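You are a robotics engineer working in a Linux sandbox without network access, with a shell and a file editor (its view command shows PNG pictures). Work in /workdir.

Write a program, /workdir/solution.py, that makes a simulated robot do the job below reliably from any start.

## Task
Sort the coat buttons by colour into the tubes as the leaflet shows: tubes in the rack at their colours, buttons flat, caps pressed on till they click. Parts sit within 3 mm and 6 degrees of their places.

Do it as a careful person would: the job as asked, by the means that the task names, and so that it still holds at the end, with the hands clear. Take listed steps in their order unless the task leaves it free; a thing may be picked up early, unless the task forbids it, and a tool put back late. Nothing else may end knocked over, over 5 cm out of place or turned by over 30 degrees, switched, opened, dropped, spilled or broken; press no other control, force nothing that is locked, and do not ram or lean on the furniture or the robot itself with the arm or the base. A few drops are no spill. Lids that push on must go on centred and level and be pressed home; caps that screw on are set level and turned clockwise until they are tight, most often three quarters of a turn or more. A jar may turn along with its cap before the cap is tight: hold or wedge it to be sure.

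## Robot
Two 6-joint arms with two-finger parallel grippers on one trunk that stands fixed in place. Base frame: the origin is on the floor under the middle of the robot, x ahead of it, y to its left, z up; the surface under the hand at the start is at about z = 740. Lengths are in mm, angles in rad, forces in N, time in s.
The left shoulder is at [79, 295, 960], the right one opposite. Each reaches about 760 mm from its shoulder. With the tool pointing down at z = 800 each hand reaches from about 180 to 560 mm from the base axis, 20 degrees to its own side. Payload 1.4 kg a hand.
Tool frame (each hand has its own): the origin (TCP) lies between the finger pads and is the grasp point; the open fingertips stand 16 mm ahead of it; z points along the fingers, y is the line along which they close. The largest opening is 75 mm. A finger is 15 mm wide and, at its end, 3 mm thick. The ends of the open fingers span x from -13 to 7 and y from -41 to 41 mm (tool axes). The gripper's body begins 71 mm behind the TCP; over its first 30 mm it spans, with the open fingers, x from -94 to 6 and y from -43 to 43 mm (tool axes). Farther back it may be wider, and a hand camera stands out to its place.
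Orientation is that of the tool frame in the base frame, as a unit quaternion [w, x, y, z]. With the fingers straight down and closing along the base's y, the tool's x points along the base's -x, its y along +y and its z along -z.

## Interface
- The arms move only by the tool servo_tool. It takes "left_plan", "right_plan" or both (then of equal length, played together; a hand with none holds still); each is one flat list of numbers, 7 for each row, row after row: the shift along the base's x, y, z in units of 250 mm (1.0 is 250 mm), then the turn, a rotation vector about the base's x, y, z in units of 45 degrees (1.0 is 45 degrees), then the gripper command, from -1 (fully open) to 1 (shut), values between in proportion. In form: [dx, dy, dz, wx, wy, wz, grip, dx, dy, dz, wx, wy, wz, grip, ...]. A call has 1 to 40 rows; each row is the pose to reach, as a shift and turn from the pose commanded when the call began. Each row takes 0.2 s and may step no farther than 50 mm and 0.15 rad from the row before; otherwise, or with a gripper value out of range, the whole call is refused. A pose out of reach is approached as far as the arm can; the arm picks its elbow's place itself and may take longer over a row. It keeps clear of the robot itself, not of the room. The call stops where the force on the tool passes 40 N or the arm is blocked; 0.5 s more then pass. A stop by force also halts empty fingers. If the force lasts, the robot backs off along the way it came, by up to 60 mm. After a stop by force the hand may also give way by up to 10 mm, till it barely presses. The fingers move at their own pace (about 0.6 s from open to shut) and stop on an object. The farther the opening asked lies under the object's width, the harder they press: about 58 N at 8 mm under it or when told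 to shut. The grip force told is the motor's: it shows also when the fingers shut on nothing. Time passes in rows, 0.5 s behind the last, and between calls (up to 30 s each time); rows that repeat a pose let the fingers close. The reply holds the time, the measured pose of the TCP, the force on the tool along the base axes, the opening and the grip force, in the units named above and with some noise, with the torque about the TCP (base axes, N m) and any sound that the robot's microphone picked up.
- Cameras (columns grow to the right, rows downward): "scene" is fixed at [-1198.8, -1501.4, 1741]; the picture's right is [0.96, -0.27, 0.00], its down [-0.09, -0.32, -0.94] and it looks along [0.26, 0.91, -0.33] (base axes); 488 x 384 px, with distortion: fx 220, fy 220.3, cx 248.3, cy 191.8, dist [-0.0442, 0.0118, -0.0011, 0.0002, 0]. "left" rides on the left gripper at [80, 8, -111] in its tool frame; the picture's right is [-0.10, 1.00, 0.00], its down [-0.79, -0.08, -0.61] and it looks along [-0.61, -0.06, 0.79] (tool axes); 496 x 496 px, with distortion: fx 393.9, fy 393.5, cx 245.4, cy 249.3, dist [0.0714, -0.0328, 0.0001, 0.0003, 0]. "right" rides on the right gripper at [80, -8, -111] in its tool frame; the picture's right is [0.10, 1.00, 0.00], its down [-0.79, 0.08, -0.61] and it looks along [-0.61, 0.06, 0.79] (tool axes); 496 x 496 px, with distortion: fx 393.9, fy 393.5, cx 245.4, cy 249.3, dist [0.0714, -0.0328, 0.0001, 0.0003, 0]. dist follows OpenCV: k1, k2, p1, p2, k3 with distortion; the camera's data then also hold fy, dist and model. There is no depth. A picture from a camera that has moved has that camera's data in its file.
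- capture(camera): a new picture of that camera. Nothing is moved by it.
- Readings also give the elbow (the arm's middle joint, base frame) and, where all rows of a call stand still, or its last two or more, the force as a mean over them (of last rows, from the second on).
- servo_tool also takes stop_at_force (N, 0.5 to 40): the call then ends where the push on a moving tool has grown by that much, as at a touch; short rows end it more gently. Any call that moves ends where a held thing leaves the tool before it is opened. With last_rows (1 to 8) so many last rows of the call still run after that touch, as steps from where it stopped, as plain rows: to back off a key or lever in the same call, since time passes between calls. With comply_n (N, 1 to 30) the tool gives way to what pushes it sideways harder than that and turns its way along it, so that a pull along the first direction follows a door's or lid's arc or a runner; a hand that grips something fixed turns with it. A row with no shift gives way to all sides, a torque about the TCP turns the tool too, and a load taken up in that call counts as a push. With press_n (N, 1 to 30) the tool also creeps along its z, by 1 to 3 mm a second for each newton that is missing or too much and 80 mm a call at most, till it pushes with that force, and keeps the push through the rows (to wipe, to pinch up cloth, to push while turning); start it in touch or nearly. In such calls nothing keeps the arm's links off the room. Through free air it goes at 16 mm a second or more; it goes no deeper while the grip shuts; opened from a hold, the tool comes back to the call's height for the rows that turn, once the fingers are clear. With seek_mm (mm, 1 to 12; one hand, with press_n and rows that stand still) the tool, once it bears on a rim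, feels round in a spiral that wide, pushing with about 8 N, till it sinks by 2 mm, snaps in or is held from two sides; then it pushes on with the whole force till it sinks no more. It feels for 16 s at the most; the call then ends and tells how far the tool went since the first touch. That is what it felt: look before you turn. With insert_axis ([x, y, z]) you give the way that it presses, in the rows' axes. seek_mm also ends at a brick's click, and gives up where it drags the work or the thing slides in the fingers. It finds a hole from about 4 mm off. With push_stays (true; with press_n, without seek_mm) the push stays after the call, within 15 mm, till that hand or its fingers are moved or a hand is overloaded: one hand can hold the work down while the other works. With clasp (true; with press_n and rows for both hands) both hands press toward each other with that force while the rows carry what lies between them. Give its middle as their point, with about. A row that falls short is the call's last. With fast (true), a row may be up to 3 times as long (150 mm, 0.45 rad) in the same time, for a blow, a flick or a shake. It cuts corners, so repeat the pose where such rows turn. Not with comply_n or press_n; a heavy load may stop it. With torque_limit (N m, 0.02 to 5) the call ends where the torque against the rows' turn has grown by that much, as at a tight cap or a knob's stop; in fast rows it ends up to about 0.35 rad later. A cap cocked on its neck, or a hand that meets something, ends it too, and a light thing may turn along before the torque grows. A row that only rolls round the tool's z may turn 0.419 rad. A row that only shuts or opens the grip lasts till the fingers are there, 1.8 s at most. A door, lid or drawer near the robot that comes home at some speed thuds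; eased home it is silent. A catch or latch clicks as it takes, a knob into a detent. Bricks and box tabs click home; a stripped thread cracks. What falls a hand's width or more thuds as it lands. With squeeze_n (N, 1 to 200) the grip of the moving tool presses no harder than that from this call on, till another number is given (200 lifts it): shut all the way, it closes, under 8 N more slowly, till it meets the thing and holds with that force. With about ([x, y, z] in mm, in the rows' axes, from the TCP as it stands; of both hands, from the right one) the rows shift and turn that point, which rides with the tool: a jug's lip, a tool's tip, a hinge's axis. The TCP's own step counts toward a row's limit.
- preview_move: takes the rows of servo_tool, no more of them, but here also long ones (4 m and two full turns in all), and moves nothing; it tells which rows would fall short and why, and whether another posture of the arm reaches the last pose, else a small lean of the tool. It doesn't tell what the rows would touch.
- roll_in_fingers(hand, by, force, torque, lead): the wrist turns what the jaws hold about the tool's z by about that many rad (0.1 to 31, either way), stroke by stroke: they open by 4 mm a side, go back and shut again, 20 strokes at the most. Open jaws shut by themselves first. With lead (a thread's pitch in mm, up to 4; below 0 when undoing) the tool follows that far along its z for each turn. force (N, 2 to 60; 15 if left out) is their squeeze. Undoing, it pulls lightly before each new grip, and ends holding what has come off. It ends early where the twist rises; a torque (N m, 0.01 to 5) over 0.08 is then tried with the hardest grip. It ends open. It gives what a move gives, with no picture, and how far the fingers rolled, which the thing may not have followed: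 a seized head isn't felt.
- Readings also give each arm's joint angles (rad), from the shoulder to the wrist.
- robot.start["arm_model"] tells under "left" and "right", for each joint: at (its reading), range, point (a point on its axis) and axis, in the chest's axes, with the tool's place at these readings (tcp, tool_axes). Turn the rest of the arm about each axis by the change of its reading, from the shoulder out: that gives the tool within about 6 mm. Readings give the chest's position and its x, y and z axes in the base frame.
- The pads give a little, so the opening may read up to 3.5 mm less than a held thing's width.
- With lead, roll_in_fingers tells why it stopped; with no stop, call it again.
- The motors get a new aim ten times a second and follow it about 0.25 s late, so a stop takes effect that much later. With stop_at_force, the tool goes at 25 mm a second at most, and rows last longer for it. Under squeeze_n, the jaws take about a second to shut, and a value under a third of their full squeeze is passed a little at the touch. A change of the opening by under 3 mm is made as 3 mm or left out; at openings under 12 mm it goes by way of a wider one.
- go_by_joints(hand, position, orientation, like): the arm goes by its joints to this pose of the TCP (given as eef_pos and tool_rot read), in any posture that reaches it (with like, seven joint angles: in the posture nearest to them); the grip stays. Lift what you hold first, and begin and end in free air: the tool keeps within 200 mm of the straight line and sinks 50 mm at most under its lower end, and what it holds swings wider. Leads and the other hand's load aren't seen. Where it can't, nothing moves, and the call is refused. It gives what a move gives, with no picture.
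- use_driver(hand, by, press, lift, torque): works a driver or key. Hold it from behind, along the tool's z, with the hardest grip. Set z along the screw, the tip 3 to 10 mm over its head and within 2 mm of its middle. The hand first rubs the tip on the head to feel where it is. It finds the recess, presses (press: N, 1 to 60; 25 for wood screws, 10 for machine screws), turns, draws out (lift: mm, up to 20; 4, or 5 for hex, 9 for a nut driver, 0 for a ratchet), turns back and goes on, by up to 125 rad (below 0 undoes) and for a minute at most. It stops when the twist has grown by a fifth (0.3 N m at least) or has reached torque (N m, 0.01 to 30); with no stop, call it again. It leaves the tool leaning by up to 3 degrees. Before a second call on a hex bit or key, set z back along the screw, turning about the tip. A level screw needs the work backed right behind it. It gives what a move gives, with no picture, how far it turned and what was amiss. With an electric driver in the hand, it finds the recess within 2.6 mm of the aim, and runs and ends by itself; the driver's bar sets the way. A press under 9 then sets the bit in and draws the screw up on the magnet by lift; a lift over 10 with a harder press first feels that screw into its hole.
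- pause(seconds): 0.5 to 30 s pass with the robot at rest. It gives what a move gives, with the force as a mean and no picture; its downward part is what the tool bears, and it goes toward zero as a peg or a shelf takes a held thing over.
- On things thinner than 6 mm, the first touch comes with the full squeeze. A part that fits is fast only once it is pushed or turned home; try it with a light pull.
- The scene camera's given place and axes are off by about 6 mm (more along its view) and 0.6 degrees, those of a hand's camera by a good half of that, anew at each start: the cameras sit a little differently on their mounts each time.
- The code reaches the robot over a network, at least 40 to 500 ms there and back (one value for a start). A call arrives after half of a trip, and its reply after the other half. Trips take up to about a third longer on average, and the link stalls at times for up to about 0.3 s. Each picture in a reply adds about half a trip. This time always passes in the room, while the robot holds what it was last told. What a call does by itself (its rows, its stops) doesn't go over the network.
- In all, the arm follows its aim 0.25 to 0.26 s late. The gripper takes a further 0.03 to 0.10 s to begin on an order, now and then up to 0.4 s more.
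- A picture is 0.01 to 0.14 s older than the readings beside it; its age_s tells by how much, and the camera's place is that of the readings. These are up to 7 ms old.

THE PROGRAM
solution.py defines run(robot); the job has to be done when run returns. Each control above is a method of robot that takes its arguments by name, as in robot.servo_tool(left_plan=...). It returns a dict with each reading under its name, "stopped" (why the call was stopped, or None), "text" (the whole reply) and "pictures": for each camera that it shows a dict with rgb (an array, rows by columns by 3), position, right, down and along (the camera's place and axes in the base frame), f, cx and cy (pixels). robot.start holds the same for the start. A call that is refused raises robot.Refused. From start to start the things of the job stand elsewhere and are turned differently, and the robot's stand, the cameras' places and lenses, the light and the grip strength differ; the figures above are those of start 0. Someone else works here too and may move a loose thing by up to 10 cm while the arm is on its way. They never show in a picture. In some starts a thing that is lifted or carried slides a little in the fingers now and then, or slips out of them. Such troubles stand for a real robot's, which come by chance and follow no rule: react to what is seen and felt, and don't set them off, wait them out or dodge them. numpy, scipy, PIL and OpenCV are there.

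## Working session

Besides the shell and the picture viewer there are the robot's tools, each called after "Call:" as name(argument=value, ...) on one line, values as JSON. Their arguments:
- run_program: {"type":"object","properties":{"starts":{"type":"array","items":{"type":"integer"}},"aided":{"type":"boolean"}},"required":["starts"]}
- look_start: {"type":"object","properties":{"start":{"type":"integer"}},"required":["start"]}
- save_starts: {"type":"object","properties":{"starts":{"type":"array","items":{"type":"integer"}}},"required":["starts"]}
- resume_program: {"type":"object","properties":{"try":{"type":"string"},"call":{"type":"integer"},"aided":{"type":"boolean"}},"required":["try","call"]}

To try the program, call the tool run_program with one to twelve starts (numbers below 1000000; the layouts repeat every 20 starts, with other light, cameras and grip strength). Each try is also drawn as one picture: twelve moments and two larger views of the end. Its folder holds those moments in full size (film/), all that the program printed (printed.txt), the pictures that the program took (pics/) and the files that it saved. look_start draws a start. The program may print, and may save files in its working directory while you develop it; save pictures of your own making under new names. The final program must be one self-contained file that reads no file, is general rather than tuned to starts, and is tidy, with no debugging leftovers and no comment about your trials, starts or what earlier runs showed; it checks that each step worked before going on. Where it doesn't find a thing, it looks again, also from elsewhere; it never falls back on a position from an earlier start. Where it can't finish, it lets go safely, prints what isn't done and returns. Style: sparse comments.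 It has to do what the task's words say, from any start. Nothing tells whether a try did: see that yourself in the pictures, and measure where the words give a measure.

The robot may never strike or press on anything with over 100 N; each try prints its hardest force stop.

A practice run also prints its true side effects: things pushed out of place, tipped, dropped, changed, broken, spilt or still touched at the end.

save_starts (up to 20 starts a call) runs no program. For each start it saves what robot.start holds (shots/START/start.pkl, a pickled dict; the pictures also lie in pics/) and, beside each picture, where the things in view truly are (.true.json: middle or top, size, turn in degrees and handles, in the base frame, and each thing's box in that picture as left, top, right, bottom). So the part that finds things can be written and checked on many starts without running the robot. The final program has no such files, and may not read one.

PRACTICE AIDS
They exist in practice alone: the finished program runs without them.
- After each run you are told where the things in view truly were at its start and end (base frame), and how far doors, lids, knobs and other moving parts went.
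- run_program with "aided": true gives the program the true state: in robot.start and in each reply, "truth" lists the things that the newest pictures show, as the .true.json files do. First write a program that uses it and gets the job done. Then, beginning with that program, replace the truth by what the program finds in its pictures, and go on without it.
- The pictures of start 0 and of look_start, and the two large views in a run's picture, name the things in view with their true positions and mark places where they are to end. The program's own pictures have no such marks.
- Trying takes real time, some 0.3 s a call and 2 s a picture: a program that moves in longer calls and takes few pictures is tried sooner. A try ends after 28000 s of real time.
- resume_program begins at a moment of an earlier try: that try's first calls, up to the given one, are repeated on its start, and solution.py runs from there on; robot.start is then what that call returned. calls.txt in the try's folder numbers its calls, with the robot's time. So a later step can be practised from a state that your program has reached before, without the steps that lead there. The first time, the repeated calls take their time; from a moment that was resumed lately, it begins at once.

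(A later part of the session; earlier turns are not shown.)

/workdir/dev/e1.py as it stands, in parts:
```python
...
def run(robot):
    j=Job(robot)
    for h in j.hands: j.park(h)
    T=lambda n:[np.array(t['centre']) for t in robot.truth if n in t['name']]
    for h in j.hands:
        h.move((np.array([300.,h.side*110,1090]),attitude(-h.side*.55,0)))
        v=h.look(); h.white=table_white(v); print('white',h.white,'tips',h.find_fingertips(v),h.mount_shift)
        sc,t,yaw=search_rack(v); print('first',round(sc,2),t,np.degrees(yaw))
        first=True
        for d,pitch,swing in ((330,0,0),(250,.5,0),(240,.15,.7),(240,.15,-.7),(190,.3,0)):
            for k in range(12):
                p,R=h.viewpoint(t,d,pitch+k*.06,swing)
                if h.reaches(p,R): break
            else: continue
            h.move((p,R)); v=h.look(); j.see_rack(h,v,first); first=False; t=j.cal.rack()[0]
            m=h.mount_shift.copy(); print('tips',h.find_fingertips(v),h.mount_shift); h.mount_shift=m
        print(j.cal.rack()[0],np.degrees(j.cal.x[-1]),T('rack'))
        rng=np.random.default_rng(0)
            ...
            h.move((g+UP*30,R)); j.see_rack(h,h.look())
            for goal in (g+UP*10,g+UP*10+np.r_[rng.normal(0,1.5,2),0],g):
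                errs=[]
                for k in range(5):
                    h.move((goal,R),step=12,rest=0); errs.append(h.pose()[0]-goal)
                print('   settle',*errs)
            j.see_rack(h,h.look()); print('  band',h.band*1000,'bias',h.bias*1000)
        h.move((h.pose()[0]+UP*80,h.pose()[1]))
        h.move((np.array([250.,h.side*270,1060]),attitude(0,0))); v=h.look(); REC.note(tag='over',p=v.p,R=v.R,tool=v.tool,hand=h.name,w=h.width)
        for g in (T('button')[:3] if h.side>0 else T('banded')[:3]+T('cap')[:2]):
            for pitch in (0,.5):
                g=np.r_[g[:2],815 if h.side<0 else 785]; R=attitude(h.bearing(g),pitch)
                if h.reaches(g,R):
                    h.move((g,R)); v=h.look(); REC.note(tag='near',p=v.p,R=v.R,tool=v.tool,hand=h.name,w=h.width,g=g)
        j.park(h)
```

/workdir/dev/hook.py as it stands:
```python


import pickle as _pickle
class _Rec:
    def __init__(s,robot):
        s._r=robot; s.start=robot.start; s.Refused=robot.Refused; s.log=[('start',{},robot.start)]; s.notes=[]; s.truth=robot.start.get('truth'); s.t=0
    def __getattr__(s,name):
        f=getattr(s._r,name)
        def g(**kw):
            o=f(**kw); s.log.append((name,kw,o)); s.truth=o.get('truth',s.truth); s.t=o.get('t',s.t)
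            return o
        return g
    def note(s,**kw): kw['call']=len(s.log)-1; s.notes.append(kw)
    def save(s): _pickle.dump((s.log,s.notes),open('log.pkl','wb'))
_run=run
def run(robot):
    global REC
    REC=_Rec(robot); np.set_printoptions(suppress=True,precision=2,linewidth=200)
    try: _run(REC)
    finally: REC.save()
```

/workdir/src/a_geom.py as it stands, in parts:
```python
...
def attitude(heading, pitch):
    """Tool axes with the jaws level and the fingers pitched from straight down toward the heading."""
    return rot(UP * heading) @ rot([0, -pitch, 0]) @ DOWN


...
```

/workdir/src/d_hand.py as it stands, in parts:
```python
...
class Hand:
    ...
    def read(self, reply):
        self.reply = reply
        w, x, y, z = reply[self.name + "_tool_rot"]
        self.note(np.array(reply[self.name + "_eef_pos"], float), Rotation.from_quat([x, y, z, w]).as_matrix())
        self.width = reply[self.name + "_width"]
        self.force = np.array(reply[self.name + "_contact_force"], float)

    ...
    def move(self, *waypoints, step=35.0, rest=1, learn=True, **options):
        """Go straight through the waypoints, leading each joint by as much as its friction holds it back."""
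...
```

```bash
cd /workdir; python3 - <<'E'
s=open('dev/e1.py').read()
s=s.replace("h.move((np.array([300.,h.side*110,1090]),attitude(-h.side*.55,0)))","h.move((np.array([335.,h.side*85,1025]),attitude(-h.side*.66,.19)))")
s=s.replace("h.move((np.array([250.,h.side*270,1060]),attitude(0,0)))","h.move((np.array([290.,h.side*270,1030]),attitude(0,.17)))")
s=s.replace("((330,0,0),(250,.5,0)","((300,0,0),(250,.5,0)")
open('dev/e1.py','w').write(s)
E
cat > dev/mk.sh <<'E'
#!/bin/bash
cd /workdir; cat src/a_geom.py src/b_view.py $(ls src/c_*.py 2>/dev/null) src/d_hand.py "$@" dev/hook.py > solution.py; python3 -m py_compile solution.py; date
E
chmod +x dev/mk.sh; dev/mk.sh dev/e1.py
```

```text
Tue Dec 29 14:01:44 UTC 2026
```

Call:
run_program(starts=[4], aided=true)

```text
start 4: the program crashed; ended at 75 s after 86 calls; force stops 0; side effects: none; picture: runs/007_start4/film.png
truly, at the start (base frame, mm): tube rack middle [430.0, -35.0, 752.0], turned -120.0 degrees; blue-banded tube middle [555.0, -299.0, 763.0], turned -96.0 degrees; coat button middle [326.0, 304.0, 747.0], turned -29.0 degrees; coat button middle [420.0, 262.0, 747.0], turned -80.0 degrees; coat button middle [283.0, 189.0, 747.0], turned -81.0 degrees; yellow-banded tube middle [411.0, -285.0, 763.0], turned -96.0 degrees; coat button middle [445.0, 322.0, 747.0], turned -37.0 degrees; coat button middle [305.0, 246.0, 747.0], turned -42.0 degrees; coat button middle [400.0, 201.0, 747.0], turned -1.0 degrees; coat button middle [272.0, 299.0, 747.0], turned -27.0 degrees; coat button middle [361.0, 255.0, 747.0], turned -37.0 degrees; coat button middle [453.0, 209.0, 747.0], turned -39.0 degrees; cream-banded tube middle [483.0, -292.0, 763.0], turned -96.0 degrees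; coat button middle [387.0, 314.0, 747.0], turned -61.0 degrees; coat button middle [342.0, 192.0, 747.0], turned -83.0 degrees; tube cap middle [476.0, -362.0, 751.0], turned -96.0 degrees
truly, at the end (base frame, mm): tube rack middle [430.0, -35.0, 752.0], turned -120.0 degrees; blue-banded tube middle [555.0, -299.0, 763.0], turned -96.0 degrees; yellow-banded tube middle [411.0, -285.0, 763.0], turned -96.0 degrees; pink-banded tube middle [626.0, -306.0, 763.0], turned -96.0 degrees; cream-banded tube middle [483.0, -292.0, 763.0], turned -96.0 degrees; tube cap middle [476.0, -362.0, 751.0], turned -96.0 degrees; tube cap middle [619.0, -376.0, 751.0], turned -96.0 degrees; tube cap middle [404.0, -355.0, 751.0], turned -96.0 degrees; tube cap middle [548.0, -369.0, 751.0], turned -96.0 degrees; tube tray middle [515.0, -331.0, 746.0], turned -96.0 degrees; leaflet middle [695.0, 19.0, 873.0], turned -90.0 degrees; coat button tray middle [363.0, 254.0, 746.0], turned -84.0 degrees
52  7.2 ] [-1.47  1.16 -2.9 ]
left rack 183 0.99 [ 1.23  0.02 -1.48] [ 0.14  0.16 -0.22] sig [1.89 1.77 1.66]
  band [ 3.4  17.04  2.73  7.04  5.42  6.26] bias [ 2.26 -9.99 14.49 -8.06  0.42  0.94]
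left rack 258 1.0 [ 0.29 -1.25  1.69] [-0.1   0.1  -0.05] sig [1.54 1.54 1.53]
   settle [-1.2   0.33  0.16] [-0.11  0.96  2.01] [-0.4   0.71  0.47] [-0.3   0.6   0.57] [ 1.58 -1.38 -1.47]
   settle [-0.89  0.94 -0.06] [ 1.38 -0.86 -1.54] [0.53 0.03 3.39] [ 0.42 -0.01  1.44] [ 0.02 -0.36 -0.19]
   settle [-1.55  1.38 -2.78] [-0.87  0.69 -5.14] [-0.64  0.54 -1.41] [ 0.74 -1.62  3.01] [ 0.37 -0.13  0.17]
left rack 221 1.0 [-0.87  0.6  -1.31] [ 0.15  0.2  -0.02] sig [1.53 1.53 1.52]
  band [ 3.43 16.69  4.1   6.76  4.29  5.54] bias [ 0.47 -6.69  1.79 -3.41  2.39  1.63]
left rack 210 1.0 [-0.2 -0.9 -0.2] [0.12 0.28 0.07] sig [1.59 1.56 1.54]
   settle [-2.15  0.85 -2.8 ] [ 1.31  0.07 -1.33] [ 0.69 -0.25  1.78] [-0.72  0.35 -3.14] [ 0.64 -0.11  0.72]
   settle [ 0.62 -0.89 -0.22] [-0.46  1.35  1.47] [-0.05  0.12  1.83] [ 0.68 -1.01 -0.88] [ 0.31 -0.93  0.83]
   settle [-1.27  0.7  -4.09] [ 2.   -2.16  9.99] [ -4.93   5.47 -14.6 ] [ 1.43 -1.55  2.79] [-0.37  1.07  1.94]
left rack 213 0.99 [-0.06  0.04  1.89] [0.03 0.05 0.15] sig [1.55 1.55 1.53]
  band [ 3.87 14.76  2.    2.    3.53  4.83] bias [-1.35 -5.13  3.76 -6.69  1.01  2.24]
left rack 125 0.96 [-0.86 -1.33  0.11] [-0.08  0.21 -0.  ] sig [1.6  1.58 1.56]
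   settle [ 1.26 -1.11  3.43] [ 1.05  1.05 -2.93] [ 2.14 -2.32  2.29] [-0.02 -0.31 -1.64] [0.65 0.12 0.32]
   settle [ 1.24 -1.58  1.98] [-1.46  2.26 -2.72] [ 0.81 -1.26  1.61] [ 0.12 -2.17  2.23] [ 0.93 -1.33  1.5 ]
   settle [-0.33  3.14 -1.15] [-0.7  -0.21 -1.61] [ 0.09  0.29 -0.53] [ 0.39 -0.47  0.39] [-0.01 -1.13  0.72]
left rack 138 0.96 [-0.19 -0.33  1.02] [-0.18  0.04  0.13] sig [1.56 1.56 1.55]
  band [ 3.56 16.25  6.82  5.44  4.1   5.2 ] bias [ 0.6  -3.95  2.29 -4.44 -0.51  1.01]
Traceback (most recent call last):
  File "solution.py", line 657, in run
    try: _run(REC)
         ~~~~^^^^^
  File "solution.py", line 631, in run
    h.move((h.pose()[0]+UP*80,h.pose()[1]))
    ~~~~~~^^^^^^^^^^^^^^^^^^^^^^^^^^^^^^^^^
  File "solution.py", line 497, in move
    raise Trouble("a pose is out of reach")
<run_path>.Trouble: a pose is out of reach
```

```bash
cd /workdir; d=$(ls -d runs/* | tail -1); head -58 $d/printed.txt
```

```text
white [0.9  1.01 1.1 ] tips True [0.9  3.29 0.45]
first 0.75 [451. -86. 764.] 235.0
search 0.78 [442. -80. 764.] 235.0
left rack 270 1.0 [-3.71 12.05 13.49] [   2.57   -7.29 -121.74] sig [23.19 25.69 17.43]
tips True [0.19 3.51 1.54]
left rack 307 1.0 [-1.78  3.69  0.33] [ 0.11 -0.61  0.39] sig [3.45 3.42 3.45]
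tips False [0.9  3.29 0.45]
left rack 271 0.99 [-2.23 -1.3  -0.38] [-0.22  0.06 -0.09] sig [2.13 2.04 1.65]
tips True [0.15 3.5  1.67]
left rack 211 0.92 [-0.98 -1.73  1.19] [ 0.05  0.3  -0.2 ] sig [1.76 1.83 1.56]
tips True [0.19 3.54 1.71]
left rack 206 1.0 [ 0.01  1.66 -0.11] [0.21 0.05 0.26] sig [1.59 1.61 1.59]
tips True [0.16 3.53 1.66]
[405.83 -42.77 764.  ] -119.74428174690834 [array([430., -35., 752.])]
left rack 22 0.11 [ 0.49  2.1  -0.13] [ 0.07 -0.07  0.12] sig [1.89 1.77 1.61]
   settle [-1.76  0.89 -8.63] [-0.28  0.21  9.01] [-0.86  0.28 -2.51] [-2.51  3.46 -6.85] [-0.34 -0.73  2.92]
   settle [ 2.61 -2.    3.28] [ 1.76 -1.28 -1.03] [-0.03 -0.08 -0.15] [ 0.53  0.11 -1.42] [-1.28  0.09  3.36]
   settle [ 1.1   0.05 -0.04] [ 2.48 -1.65  4.27] [ -5.43   2.93 -12.49] [ 3.59 -2.52  7.2 ] [-1.47  1.16 -2.9 ]
left rack 183 0.99 [ 1.23  0.02 -1.48] [ 0.14  0.16 -0.22] sig [1.89 1.77 1.66]
  band [ 3.4  17.04  2.73  7.04  5.42  6.26] bias [ 2.26 -9.99 14.49 -8.06  0.42  0.94]
left rack 258 1.0 [ 0.29 -1.25  1.69] [-0.1   0.1  -0.05] sig [1.54 1.54 1.53]
   settle [-1.2   0.33  0.16] [-0.11  0.96  2.01] [-0.4   0.71  0.47] [-0.3   0.6   0.57] [ 1.58 -1.38 -1.47]
   settle [-0.89  0.94 -0.06] [ 1.38 -0.86 -1.54] [0.53 0.03 3.39] [ 0.42 -0.01  1.44] [ 0.02 -0.36 -0.19]
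   settle [-1.55  1.38 -2.78] [-0.87  0.69 -5.14] [-0.64  0.54 -1.41] [ 0.74 -1.62  3.01] [ 0.37 -0.13  0.17]
left rack 221 1.0 [-0.87  0.6  -1.31] [ 0.15  0.2  -0.02] sig [1.53 1.53 1.52]
  band [ 3.43 16.69  4.1   6.76  4.29  5.54] bias [ 0.47 -6.69  1.79 -3.41  2.39  1.63]
left rack 210 1.0 [-0.2 -0.9 -0.2] [0.12 0.28 0.07] sig [1.59 1.56 1.54]
   settle [-2.15  0.85 -2.8 ] [ 1.31  0.07 -1.33] [ 0.69 -0.25  1.78] [-0.72  0.35 -3.14] [ 0.64 -0.11  0.72]
   settle [ 0.62 -0.89 -0.22] [-0.46  1.35  1.47] [-0.05  0.12  1.83] [ 0.68 -1.01 -0.88] [ 0.31 -0.93  0.83]
   settle [-1.27  0.7  -4.09] [ 2.   -2.16  9.99] [ -4.93   5.47 -14.6 ] [ 1.43 -1.55  2.79] [-0.37  1.07  1.94]
left rack 213 0.99 [-0.06  0.04  1.89] [0.03 0.05 0.15] sig [1.55 1.55 1.53]
  band [ 3.87 14.76  2.    2.    3.53  4.83] bias [-1.35 -5.13  3.76 -6.69  1.01  2.24]
left rack 125 0.96 [-0.86 -1.33  0.11] [-0.08  0.21 -0.  ] sig [1.6  1.58 1.56]
   settle [ 1.26 -1.11  3.43] [ 1.05  1.05 -2.93] [ 2.14 -2.32  2.29] [-0.02 -0.31 -1.64] [0.65 0.12 0.32]
   settle [ 1.24 -1.58  1.98] [-1.46  2.26 -2.72] [ 0.81 -1.26  1.61] [ 0.12 -2.17  2.23] [ 0.93 -1.33  1.5 ]
   settle [-0.33  3.14 -1.15] [-0.7  -0.21 -1.61] [ 0.09  0.29 -0.53] [ 0.39 -0.47  0.39] [-0.01 -1.13  0.72]
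left rack 138 0.96 [-0.19 -0.33  1.02] [-0.18  0.04  0.13] sig [1.56 1.56 1.55]
  band [ 3.56 16.25  6.82  5.44  4.1   5.2 ] bias [ 0.6  -3.95  2.29 -4.44 -0.51  1.01]
Traceback (most recent call last):
  File "solution.py", line 657, in run
    try: _run(REC)
         ~~~~^^^^^
  File "solution.py", line 631, in run
    h.move((h.pose()[0]+UP*80,h.pose()[1]))
    ~~~~~~^^^^^^^^^^^^^^^^^^^^^^^^^^^^^^^^^
  File "solution.py", line 497, in move
    raise Trouble("a pose is out of reach")
<run_path>.Trouble: a pose is out of reach
```

```bash
cd /workdir && ls -la . src dev runs && cat src/a_geom.py
```

```text
.:
total 68
drwxr-xr-x  9 agent agent  4096 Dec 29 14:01 .
drwxr-xr-x 22 root  root   4096 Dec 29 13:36 ..
drwxr-xr-x  2 agent agent  4096 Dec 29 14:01 __pycache__
drwxr-xr-x  2 agent agent  4096 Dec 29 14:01 dev
drwxr-xr-x  2 agent agent  4096 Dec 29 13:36 pics
drwxr-xr-x 10 agent agent  4096 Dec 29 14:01 runs
drwxr-xr-x 22 agent agent  4096 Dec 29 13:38 shots
-rw-r--r--  1 agent agent 29314 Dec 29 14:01 solution.py
drwxr-xr-x  2 agent agent  4096 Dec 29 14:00 src
drwxr-xr-x  3 agent agent  4096 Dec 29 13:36 start0

dev:
total 19232
drwxr-xr-x 2 agent agent    4096 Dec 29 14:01 .
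drwxr-xr-x 9 agent agent    4096 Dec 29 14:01 ..
-rw-r--r-- 1 agent agent    2923 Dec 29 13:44 base.py
-rw-r--r-- 1 agent agent    1112 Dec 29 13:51 cam.py
-rw-r--r-- 1 agent agent    2978 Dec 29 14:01 e1.py
-rw-r--r-- 1 agent agent 9476240 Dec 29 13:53 fits.pkl
-rw-r--r-- 1 agent agent     625 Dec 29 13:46 fr.py
-rw-r--r-- 1 agent agent     965 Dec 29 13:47 fr2.py
-rw-r--r-- 1 agent agent     735 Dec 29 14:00 hook.py
-rw-r--r-- 1 agent agent    1662 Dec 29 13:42 kin.py
-rw-r--r-- 1 agent agent 1000994 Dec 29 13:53 m0.png
-rw-r--r-- 1 agent agent 4283173 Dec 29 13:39 m1.png
-rw-r--r-- 1 agent agent 4775607 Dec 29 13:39 m2.png
-rwxr-xr-x 1 agent agent     172 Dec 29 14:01 mk.sh
-rw-r--r-- 1 agent agent     682 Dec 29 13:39 mont.py
-rw-r--r-- 1 agent agent   57382 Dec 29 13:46 p0.png
-rw-r--r-- 1 agent agent     734 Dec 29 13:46 plot.py
-rw-r--r-- 1 agent agent     573 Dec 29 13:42 reach.py
-rw-r--r-- 1 agent agent     740 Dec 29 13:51 t1.py
-rw-r--r-- 1 agent agent    1143 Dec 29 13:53 t2.py
-rw-r--r-- 1 agent agent    1303 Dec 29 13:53 t3.py
-rw-r--r-- 1 agent agent    2099 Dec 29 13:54 t4.py
-rw-r--r-- 1 agent agent    2415 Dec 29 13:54 t5.py
-rw-r--r-- 1 agent agent     503 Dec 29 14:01 t6.py
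-rw-r--r-- 1 agent agent     969 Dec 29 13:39 tab.py
-rw-r--r-- 1 agent agent    4319 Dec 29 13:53 trk.py

runs:
total 40
drwxr-xr-x 10 agent agent 4096 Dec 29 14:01 .
drwxr-xr-x  9 agent agent 4096 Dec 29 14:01 ..
drwxr-xr-x  3 agent agent 4096 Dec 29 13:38 002_start1
drwxr-xr-x  4 agent agent 4096 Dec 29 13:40 003_start0
drwxr-xr-x  4 agent agent 4096 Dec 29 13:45 004_start14
drwxr-xr-x  4 agent agent 4096 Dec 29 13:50 005_start14
drwxr-xr-x  4 agent agent 4096 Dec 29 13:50 005_start4
drwxr-xr-x  4 agent agent 4096 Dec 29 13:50 005_start7
drwxr-xr-x  4 agent agent 4096 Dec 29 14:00 006_start4
drwxr-xr-x  4 agent agent 4096 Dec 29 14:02 007_start4

src:
total 36
drwxr-xr-x 2 agent agent  4096 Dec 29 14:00 .
drwxr-xr-x 9 agent agent  4096 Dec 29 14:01 ..
-rw-r--r-- 1 agent agent  3258 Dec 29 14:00 a_geom.py
-rw-r--r-- 1 agent agent 11058 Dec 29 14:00 b_view.py
-rw-r--r-- 1 agent agent 11285 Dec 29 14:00 d_hand.py
"""Sort coat buttons into tubes by colour: tubes into the rack, buttons in, caps pressed on.

The joint readings are some degrees off, so each arm is calibrated against the rack as its camera
sees it, and every grasp and release is aimed from a close picture.
"""
import cv2
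import numpy as np
from scipy.spatial.transform import Rotation

UP = np.array([0.0, 0.0, 1.0])
COLOURS = ("blue", "yellow", "pink", "cream")  # the leaflet's order, also along the rack
BUTTON_COUNT = dict(blue=3, yellow=3, pink=3, cream=2)

TABLE_Z, TRAY_Z, RACK_Z = 740.0, 744.0, 764.0
RACK_HALF = (140.0, 40.0)
HOLES = {c: np.array([u, 6.0, 0.0]) for c, u in zip(COLOURS, (-99.0, -33.0, 33.0, 99.0))}
LABEL_HALF, LABEL_BACK = 19.0, -22.0

MAX_OPENING = 75.0
TIP = np.array([6.0, 0.0, 16.0])  # the fingertips' corner on the camera's side, tool frame
DOWN = np.diag([-1.0, 1.0, -1.0])


class Trouble(Exception):
    """A step that did not work out."""


def rot(v):
    return cv2.Rodrigues(np.asarray(v, float))[0]


def rotvec(R):
    return Rotation.from_matrix(R).as_rotvec()


def norm(v):
    return float(np.linalg.norm(v))


def wrap(a):
    return (a + np.pi) % (2 * np.pi) - np.pi


def attitude(heading, pitch):
    """Tool axes with the jaws level and the fingers pitched from straight down toward the heading."""
    return rot(UP * heading) @ rot([0, -pitch, 0]) @ DOWN


def heading_of(R):
    return np.arctan2(-R[0, 1], R[1, 1])


def pitch_of(R):
    return np.arctan2(-R[2, 0], -R[2, 2])


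class Chain:
    """Nominal kinematics of one arm."""

    JOINTS = [0, 1, 3, 4, 5, 6]

    def __init__(self, model, chest):
        self.rest = np.array(model["at"])[self.JOINTS]
        self.limits = np.array(model["range"])[self.JOINTS]
        self.points = np.array(model["point"])[self.JOINTS] + chest
        axes = np.array(model["axis"])[self.JOINTS]
        self.axes = axes / np.linalg.norm(axes, axis=1)[:, None]
        self.tcp = np.array(model["tcp"]) + chest
        self.tool = Rotation.from_matrix(np.array(model["tool_axes"]).T).as_matrix()
        self.shoulder = self.points[0]

    def forward(self, q):
        """Tool position and axes, and the Jacobian."""
        R, t = np.eye(3), np.zeros(3)
        points, axes = np.empty((6, 3)), np.empty((6, 3))
        for i in range(6):
            points[i], axes[i] = R @ self.points[i] + t, R @ self.axes[i]
            R = R @ rot(self.axes[i] * (q[i] - self.rest[i]))
            t = points[i] - R @ self.points[i]
        p = R @ self.tcp + t
        return p, R @ self.tool, np.vstack([np.cross(axes, p - points).T, axes.T])

    def inverse(self, p, R, q, forward=None):
        """Joint angles near q that give this pose, or None."""
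        weight = np.array([1, 1, 1, 200, 200, 200.0])
        for _ in range(40):
            p1, R1, J = (forward or self.forward)(q)
            error = np.r_[p - p1, rotvec(R @ R1.T)] * weight
            if norm(error) < 0.02:
                return q
            J = J * weight[:, None]
            step = np.linalg.solve(J.T @ J + 10 * np.eye(6), J.T @ error)
            moved = np.clip(q + step * min(1, 0.5 / np.abs(step).max()), *self.limits.T)
            if norm(moved - q) < 1e-6:
                break
            q = moved
        return None
```

```bash
cd /workdir && cat src/b_view.py
```

```text
def finger_hulls(width):
    """Convex pieces of the fingers and the gripper's body, in the tool frame."""
    levels = [[(6, 16, 2.2), (-3, 16, 2.2)], [(6.3, -2, 5.5), (-17, -2, 5.5)],
              [(7, -52, 28), (-62, -52, 28)], [(7, -74, 28), (-94, -74, 28)]]
    hulls = [np.array([(x, side * (width / 2 + k * thick), z) for x, z, thick in a + b for k in (0, 1)])
             for side in (1, -1) for a, b in zip(levels, levels[1:])]
    return hulls + [np.array([(x, y, z) for x in (7, -94) for y in (-46, 46) for z in (-64, -95)])]


def sample(image, uv):
    uv = uv.astype(np.float32)
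    flat = uv.ndim == 2
    uv = uv[None] if flat else uv
    out = cv2.remap(image, uv[..., 0], uv[..., 1], cv2.INTER_LINEAR, borderValue=0)
    return out[0] if flat else out


class View:
    """A picture with the camera's place and a mask of what the gripper leaves free."""

    def __init__(self, picture, white):
        self.K = np.array([[picture["f"], 0, picture["cx"]],
                           [0, picture.get("fy", picture["f"]), picture["cy"]], [0, 0, 1]])
        self.dist = np.array(picture.get("dist", np.zeros(5)), float)
        self.rgb = np.asarray(picture["rgb"], np.float32)
        self.image = cv2.GaussianBlur(self.rgb, (0, 0), 0.7) / np.float32(white)
        self.free = np.zeros(self.rgb.shape[:2], np.uint8)
        self.free[2:-2, 2:-2] = 1
        self.p, self.R = np.zeros(3), np.eye(3)

    def depth(self, points):
        return (points - self.p) @ self.R[:, 2]

    def project(self, points):
        local = (np.asarray(points, float) - self.p) @ self.R
        z = np.maximum(local[..., 2], 1)
        x, y = local[..., 0] / z, local[..., 1] / z
        r2 = np.minimum(x * x + y * y, 1.5)
        k1, k2, p1, p2, k3 = self.dist
        gain = 1 + r2 * (k1 + r2 * (k2 + r2 * k3))
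        u = x * gain + 2 * p1 * x * y + p2 * (r2 + 2 * x * x)
        v = y * gain + 2 * p2 * x * y + p1 * (r2 + 2 * y * y)
        uv = np.stack([u * self.K[0, 0] + self.K[0, 2], v * self.K[1, 1] + self.K[1, 2]], -1)
        return np.clip(uv, -5000, 5000)

    def rays(self, uv):
        flat = cv2.undistortPoints(np.asarray(uv, float).reshape(-1, 1, 2), self.K, self.dist).reshape(-1, 2)
        return np.c_[flat, np.ones(len(flat))] @ self.R.T

    def without(self, hulls, margin):
        """The free mask less the outlines of these convex point sets."""
        covered = np.zeros_like(self.free)
        for hull in hulls:
            hull = hull[self.depth(hull) > 10]
            if len(hull) > 2:
                cv2.fillConvexPoly(covered, cv2.convexHull(np.round(self.project(hull)).astype(np.int32)), 1)
        disc = cv2.getStructuringElement(cv2.MORPH_ELLIPSE, (2 * margin + 1,) * 2)
        return self.free * (cv2.dilate(covered, disc) == 0)

    def top_down(self, origin, size, pitch, z):
        """The picture as laid on the level plane at z, and where it is valid."""
        x, y = np.meshgrid(*[origin[i] + np.arange(size[i]) * pitch for i in (0, 1)])
        points = np.stack([x, y, np.full_like(x, z)], -1)
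        uv = self.project(points)
        return sample(self.image, uv), (sample(self.free, uv) > 0) & (self.depth(points) > 20)


class Fit:
    """Pose of an edge model in a picture, refined from a guess with the covariance `prior`.

    `model(eye)` gives edge points and tangents in the thing's frame, as seen from `eye` in that frame.
    """

    def __init__(self, view, model, t0, R0, prior, start=3.0, free=None, faint=0.8):
        free = view.free if free is None else free
        stiffness = np.linalg.inv(prior)
        x = np.zeros(6)
        scales = [s for s in (14, 10, 7, 5, 3.5, 2.5, 1.7, 1.2) if s <= start] + [1.0, 0.8, 0.8]
        for scale in scales:
            t, R = t0 + x[:3], rot(x[3:]) @ R0
            points, tangents = model((view.p - t) @ R)
            arms = points @ R.T
            uv = view.project(arms + t)
            along = view.project(arms + t + 0.2 * tangents @ R.T) - uv
            normal = np.c_[along[:, 1], -along[:, 0]] / (np.linalg.norm(along, axis=1)[:, None] + 1e-9)
            shift = np.stack([((view.project(arms + t + 0.1 * e) - uv) * normal).sum(1) * 10 for e in np.eye(3)], 1)
            J = np.c_[shift, np.cross(arms, shift)]
            offset, strength, seen = self.find_edges(view, free, uv, normal, scale)
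            seen &= view.depth(arms + t) > 30
            trust = np.clip(strength / faint, 0, 1) ** 2 * seen
            step = np.zeros(6)
            for _ in range(5):
                w = trust / (1 + ((offset - J @ step) / (0.6 * scale)) ** 2) ** 2 / (1.5 * scale) ** 2
                info = J.T @ (J * w[:, None])
                step = np.linalg.solve(info + stiffness, J.T @ (w * offset) - stiffness @ x)
            x = x + step
        self.t, self.R, self.x = t0 + x[:3], rot(x[3:]) @ R0, x
        self.info, self.cov = info, np.linalg.inv(info + stiffness)
        self.uv, self.residual, self.visible = uv + normal * offset[:, None], offset - J @ step, seen
        self.on_edge = seen & (trust > 0.2) & (np.abs(self.residual) < 1.0)
        self.count = int(self.on_edge.sum())
        self.share = self.count / max(1, seen.sum())
        self.seen = seen.mean()

    @staticmethod
    def find_edges(view, free, uv, normal, scale):
        step = 0.5 if scale < 3 else 1.0
        k = int(np.ceil((2.5 * scale + 2) / step))
        s = np.arange(-k, k + 1) * step
        line = uv[:, None] + normal[:, None] * s[None, :, None]
        ok = sample(free, line) > 0
        slope = np.linalg.norm(np.gradient(np.sqrt(sample(view.image, line) + 5), step, axis=1), axis=2)
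        rows = np.arange(len(uv))
        i = np.clip((slope * ok * np.exp(-0.5 * (s / (1.5 * scale + 0.5)) ** 2)).argmax(1), 1, len(s) - 2)
        for _ in range(3):
            here = slope[rows, i]
            i = np.clip(i + (slope[rows, i + 1] > here) - (slope[rows, i - 1] > here), 1, len(s) - 2)
        a, b, c = slope[rows, i - 1], slope[rows, i], slope[rows, i + 1]
        offset = s[i] + step * np.clip(0.5 * (a - c) / np.minimum(a - 2 * b + c, -1e-6), -1, 1)
        near = int(2 / step)
        return offset, b * ok[rows, i], ok[:, k - near:k + near + 1].all(1)


def spread(*sigmas):
    return np.diag(np.array(sigmas, float) ** 2)


def segment(a, b, step):
    a, b = np.array(a, float), np.array(b, float)
    n = max(2, int(norm(b - a) / step))
    return a + (np.arange(n)[:, None] + 0.5) / n * (b - a), np.tile((b - a) / norm(b - a), (n, 1))


def circle(radius, z, angles):
    c, s = np.cos(angles), np.sin(angles)
    return np.c_[radius * c, radius * s, z + 0 * c], np.c_[-s, c, 0 * c]


def joined(pieces):
    return np.vstack([p[0] for p in pieces]), np.vstack([p[1] for p in pieces])


def rack_edges():
    a, b = RACK_HALF
    corners = [(-a, b, 0), (a, b, 0), (a, -b, 0), (-a, -b, 0), (-a, b, 0)]
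    pieces = [segment(p, q, 3) for p, q in zip(corners, corners[1:])]
    for u, _, _ in HOLES.values():
        left, right = u - LABEL_HALF, u + LABEL_HALF
        corners = [(left, -b, 0), (left, LABEL_BACK, 0), (right, LABEL_BACK, 0), (right, -b, 0)]
        pieces += [segment(p, q, 2) for p, q in zip(corners, corners[1:])]
    return joined(pieces)


RACK_EDGES = rack_edges()


def rack_model(eye):
    return RACK_EDGES


def search_rack(view):
    """Rough place and turn of the rack: its wood and labels matched in a top-down map."""
    pitch, reach = 3.0, 168.0
    origin = np.array([130.0, -380.0]) - reach
    image, valid = view.top_down(origin, (295, 366), pitch, RACK_Z)
    r, g, b = np.moveaxis(image, -1, 0)
    total = r + g + b + 30
    rg, gb = (r - g) / total, (g - b) / total
    wood = (rg > 0.035) & (gb > 0.03) & (r > 60)
    blue, yellow, pink = rg + gb < -0.12, (gb > 0.08) & (rg <= 0.035), (rg > 0.06) & (gb < 0)
    maps = [np.float32(m & valid) for m in (wood, blue, yellow, pink, ~(wood | blue | yellow | pink))]
    x, y = np.meshgrid(*[np.arange(-reach, reach + 1, pitch)] * 2)
    best = (-np.inf, None, None)
    for yaw in np.radians(np.arange(0, 360, 5)):
        u, v = x * np.cos(yaw) + y * np.sin(yaw), y * np.cos(yaw) - x * np.sin(yaw)
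        inside = 1.0 * ((abs(u) < RACK_HALF[0]) & (abs(v) < RACK_HALF[1]))
        around = ((abs(u) < RACK_HALF[0] + 15) & (abs(v) < RACK_HALF[1] + 15)) - inside
        labels = [inside * (abs(u - h[0]) < LABEL_HALF) * (v < LABEL_BACK) for h in HOLES.values()]
        kernels = [inside - around - 1.5 * sum(labels), 3 * labels[0], 3 * labels[1], 3 * labels[2],
                   2 * labels[3] - inside]
        score = sum(cv2.matchTemplate(m, np.float32(k), cv2.TM_CCORR) for m, k in zip(maps, kernels))
        _, top, _, at = cv2.minMaxLoc(score)
        if top > best[0]:
            best = (top, np.r_[origin + reach + np.array(at) * pitch, RACK_Z], yaw)
    return best[0] * pitch ** 2 / (4 * RACK_HALF[0] * RACK_HALF[1]), best[1], best[2]


def fit_rack_widely(view, t, yaw, free=None):
    """The best rack fit from several guesses of the camera's tilt and distance."""
    guesses = [(np.zeros(3), 1.0)] + [(0.07 * np.array([np.cos(a), np.sin(a), 0]), k)
                                      for a in np.arange(4) * np.pi / 2 for k in (0.95, 1.05)]
    best = None
    for tilt, k in guesses:
        fit = Fit(view, rack_model, view.p + (t - view.p) * k, rot(tilt) @ rot(UP * yaw),
                  spread(25, 25, 25, 0.08, 0.08, 0.08), start=10, free=free)
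        if best is None or fit.count > best.count:
            best = fit
        if best.share > 0.93:
            break
    return best


def table_white(view):
    """The camera's colour cast, from the grey that fills most of the picture."""
    pixels = view.rgb[view.free > 0]
    pixels = pixels[(pixels.min(1) > 70) & (pixels.max(1) < 245)]
    tint = pixels / pixels.mean(1, keepdims=True)
    tint = tint[np.abs(tint - 1).max(1) < 0.2]
    if len(tint) < 2000:
        return np.ones(3)
    white = np.median(tint, 0)
    for _ in range(5):
        white = np.median(tint[np.argsort(np.abs(tint - white).sum(1))[:len(tint) // 3]], 0)
    return white


def fingertip_pixel(view, guess, outward):
    """Where a fingertip's dark outline ends against the table, to a part of a pixel; or None."""
    grey = view.rgb.mean(2)
    across = np.array([-outward[1], outward[0]])
    a, b = np.meshgrid(np.arange(-32, 32, 0.25), np.arange(-32, 40, 0.25))
    patch = sample(grey, guess + a[..., None] * across - b[..., None] * outward)
    dark, bright = np.percentile(patch, 4), np.median(patch[:40])
    if bright < dark + 35:
        return None
    _, labels = cv2.connectedComponents(np.uint8(patch < (dark + bright) / 2))
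    base = labels[-1][labels[-1] > 0]
    if not len(base):
        return None
    finger = labels == np.bincount(base).argmax()
    widths = finger.sum(1) / 4
    top = int(np.argmax(widths >= 3.5))
    if top < 8 or top + 24 >= len(widths) or not 5 < widths[top + 16] < 16:
        return None
    middle = a[top + 6:top + 12][finger[top + 6:top + 12]].mean()
    return guess + middle * across - b[top, 0] * outward
```

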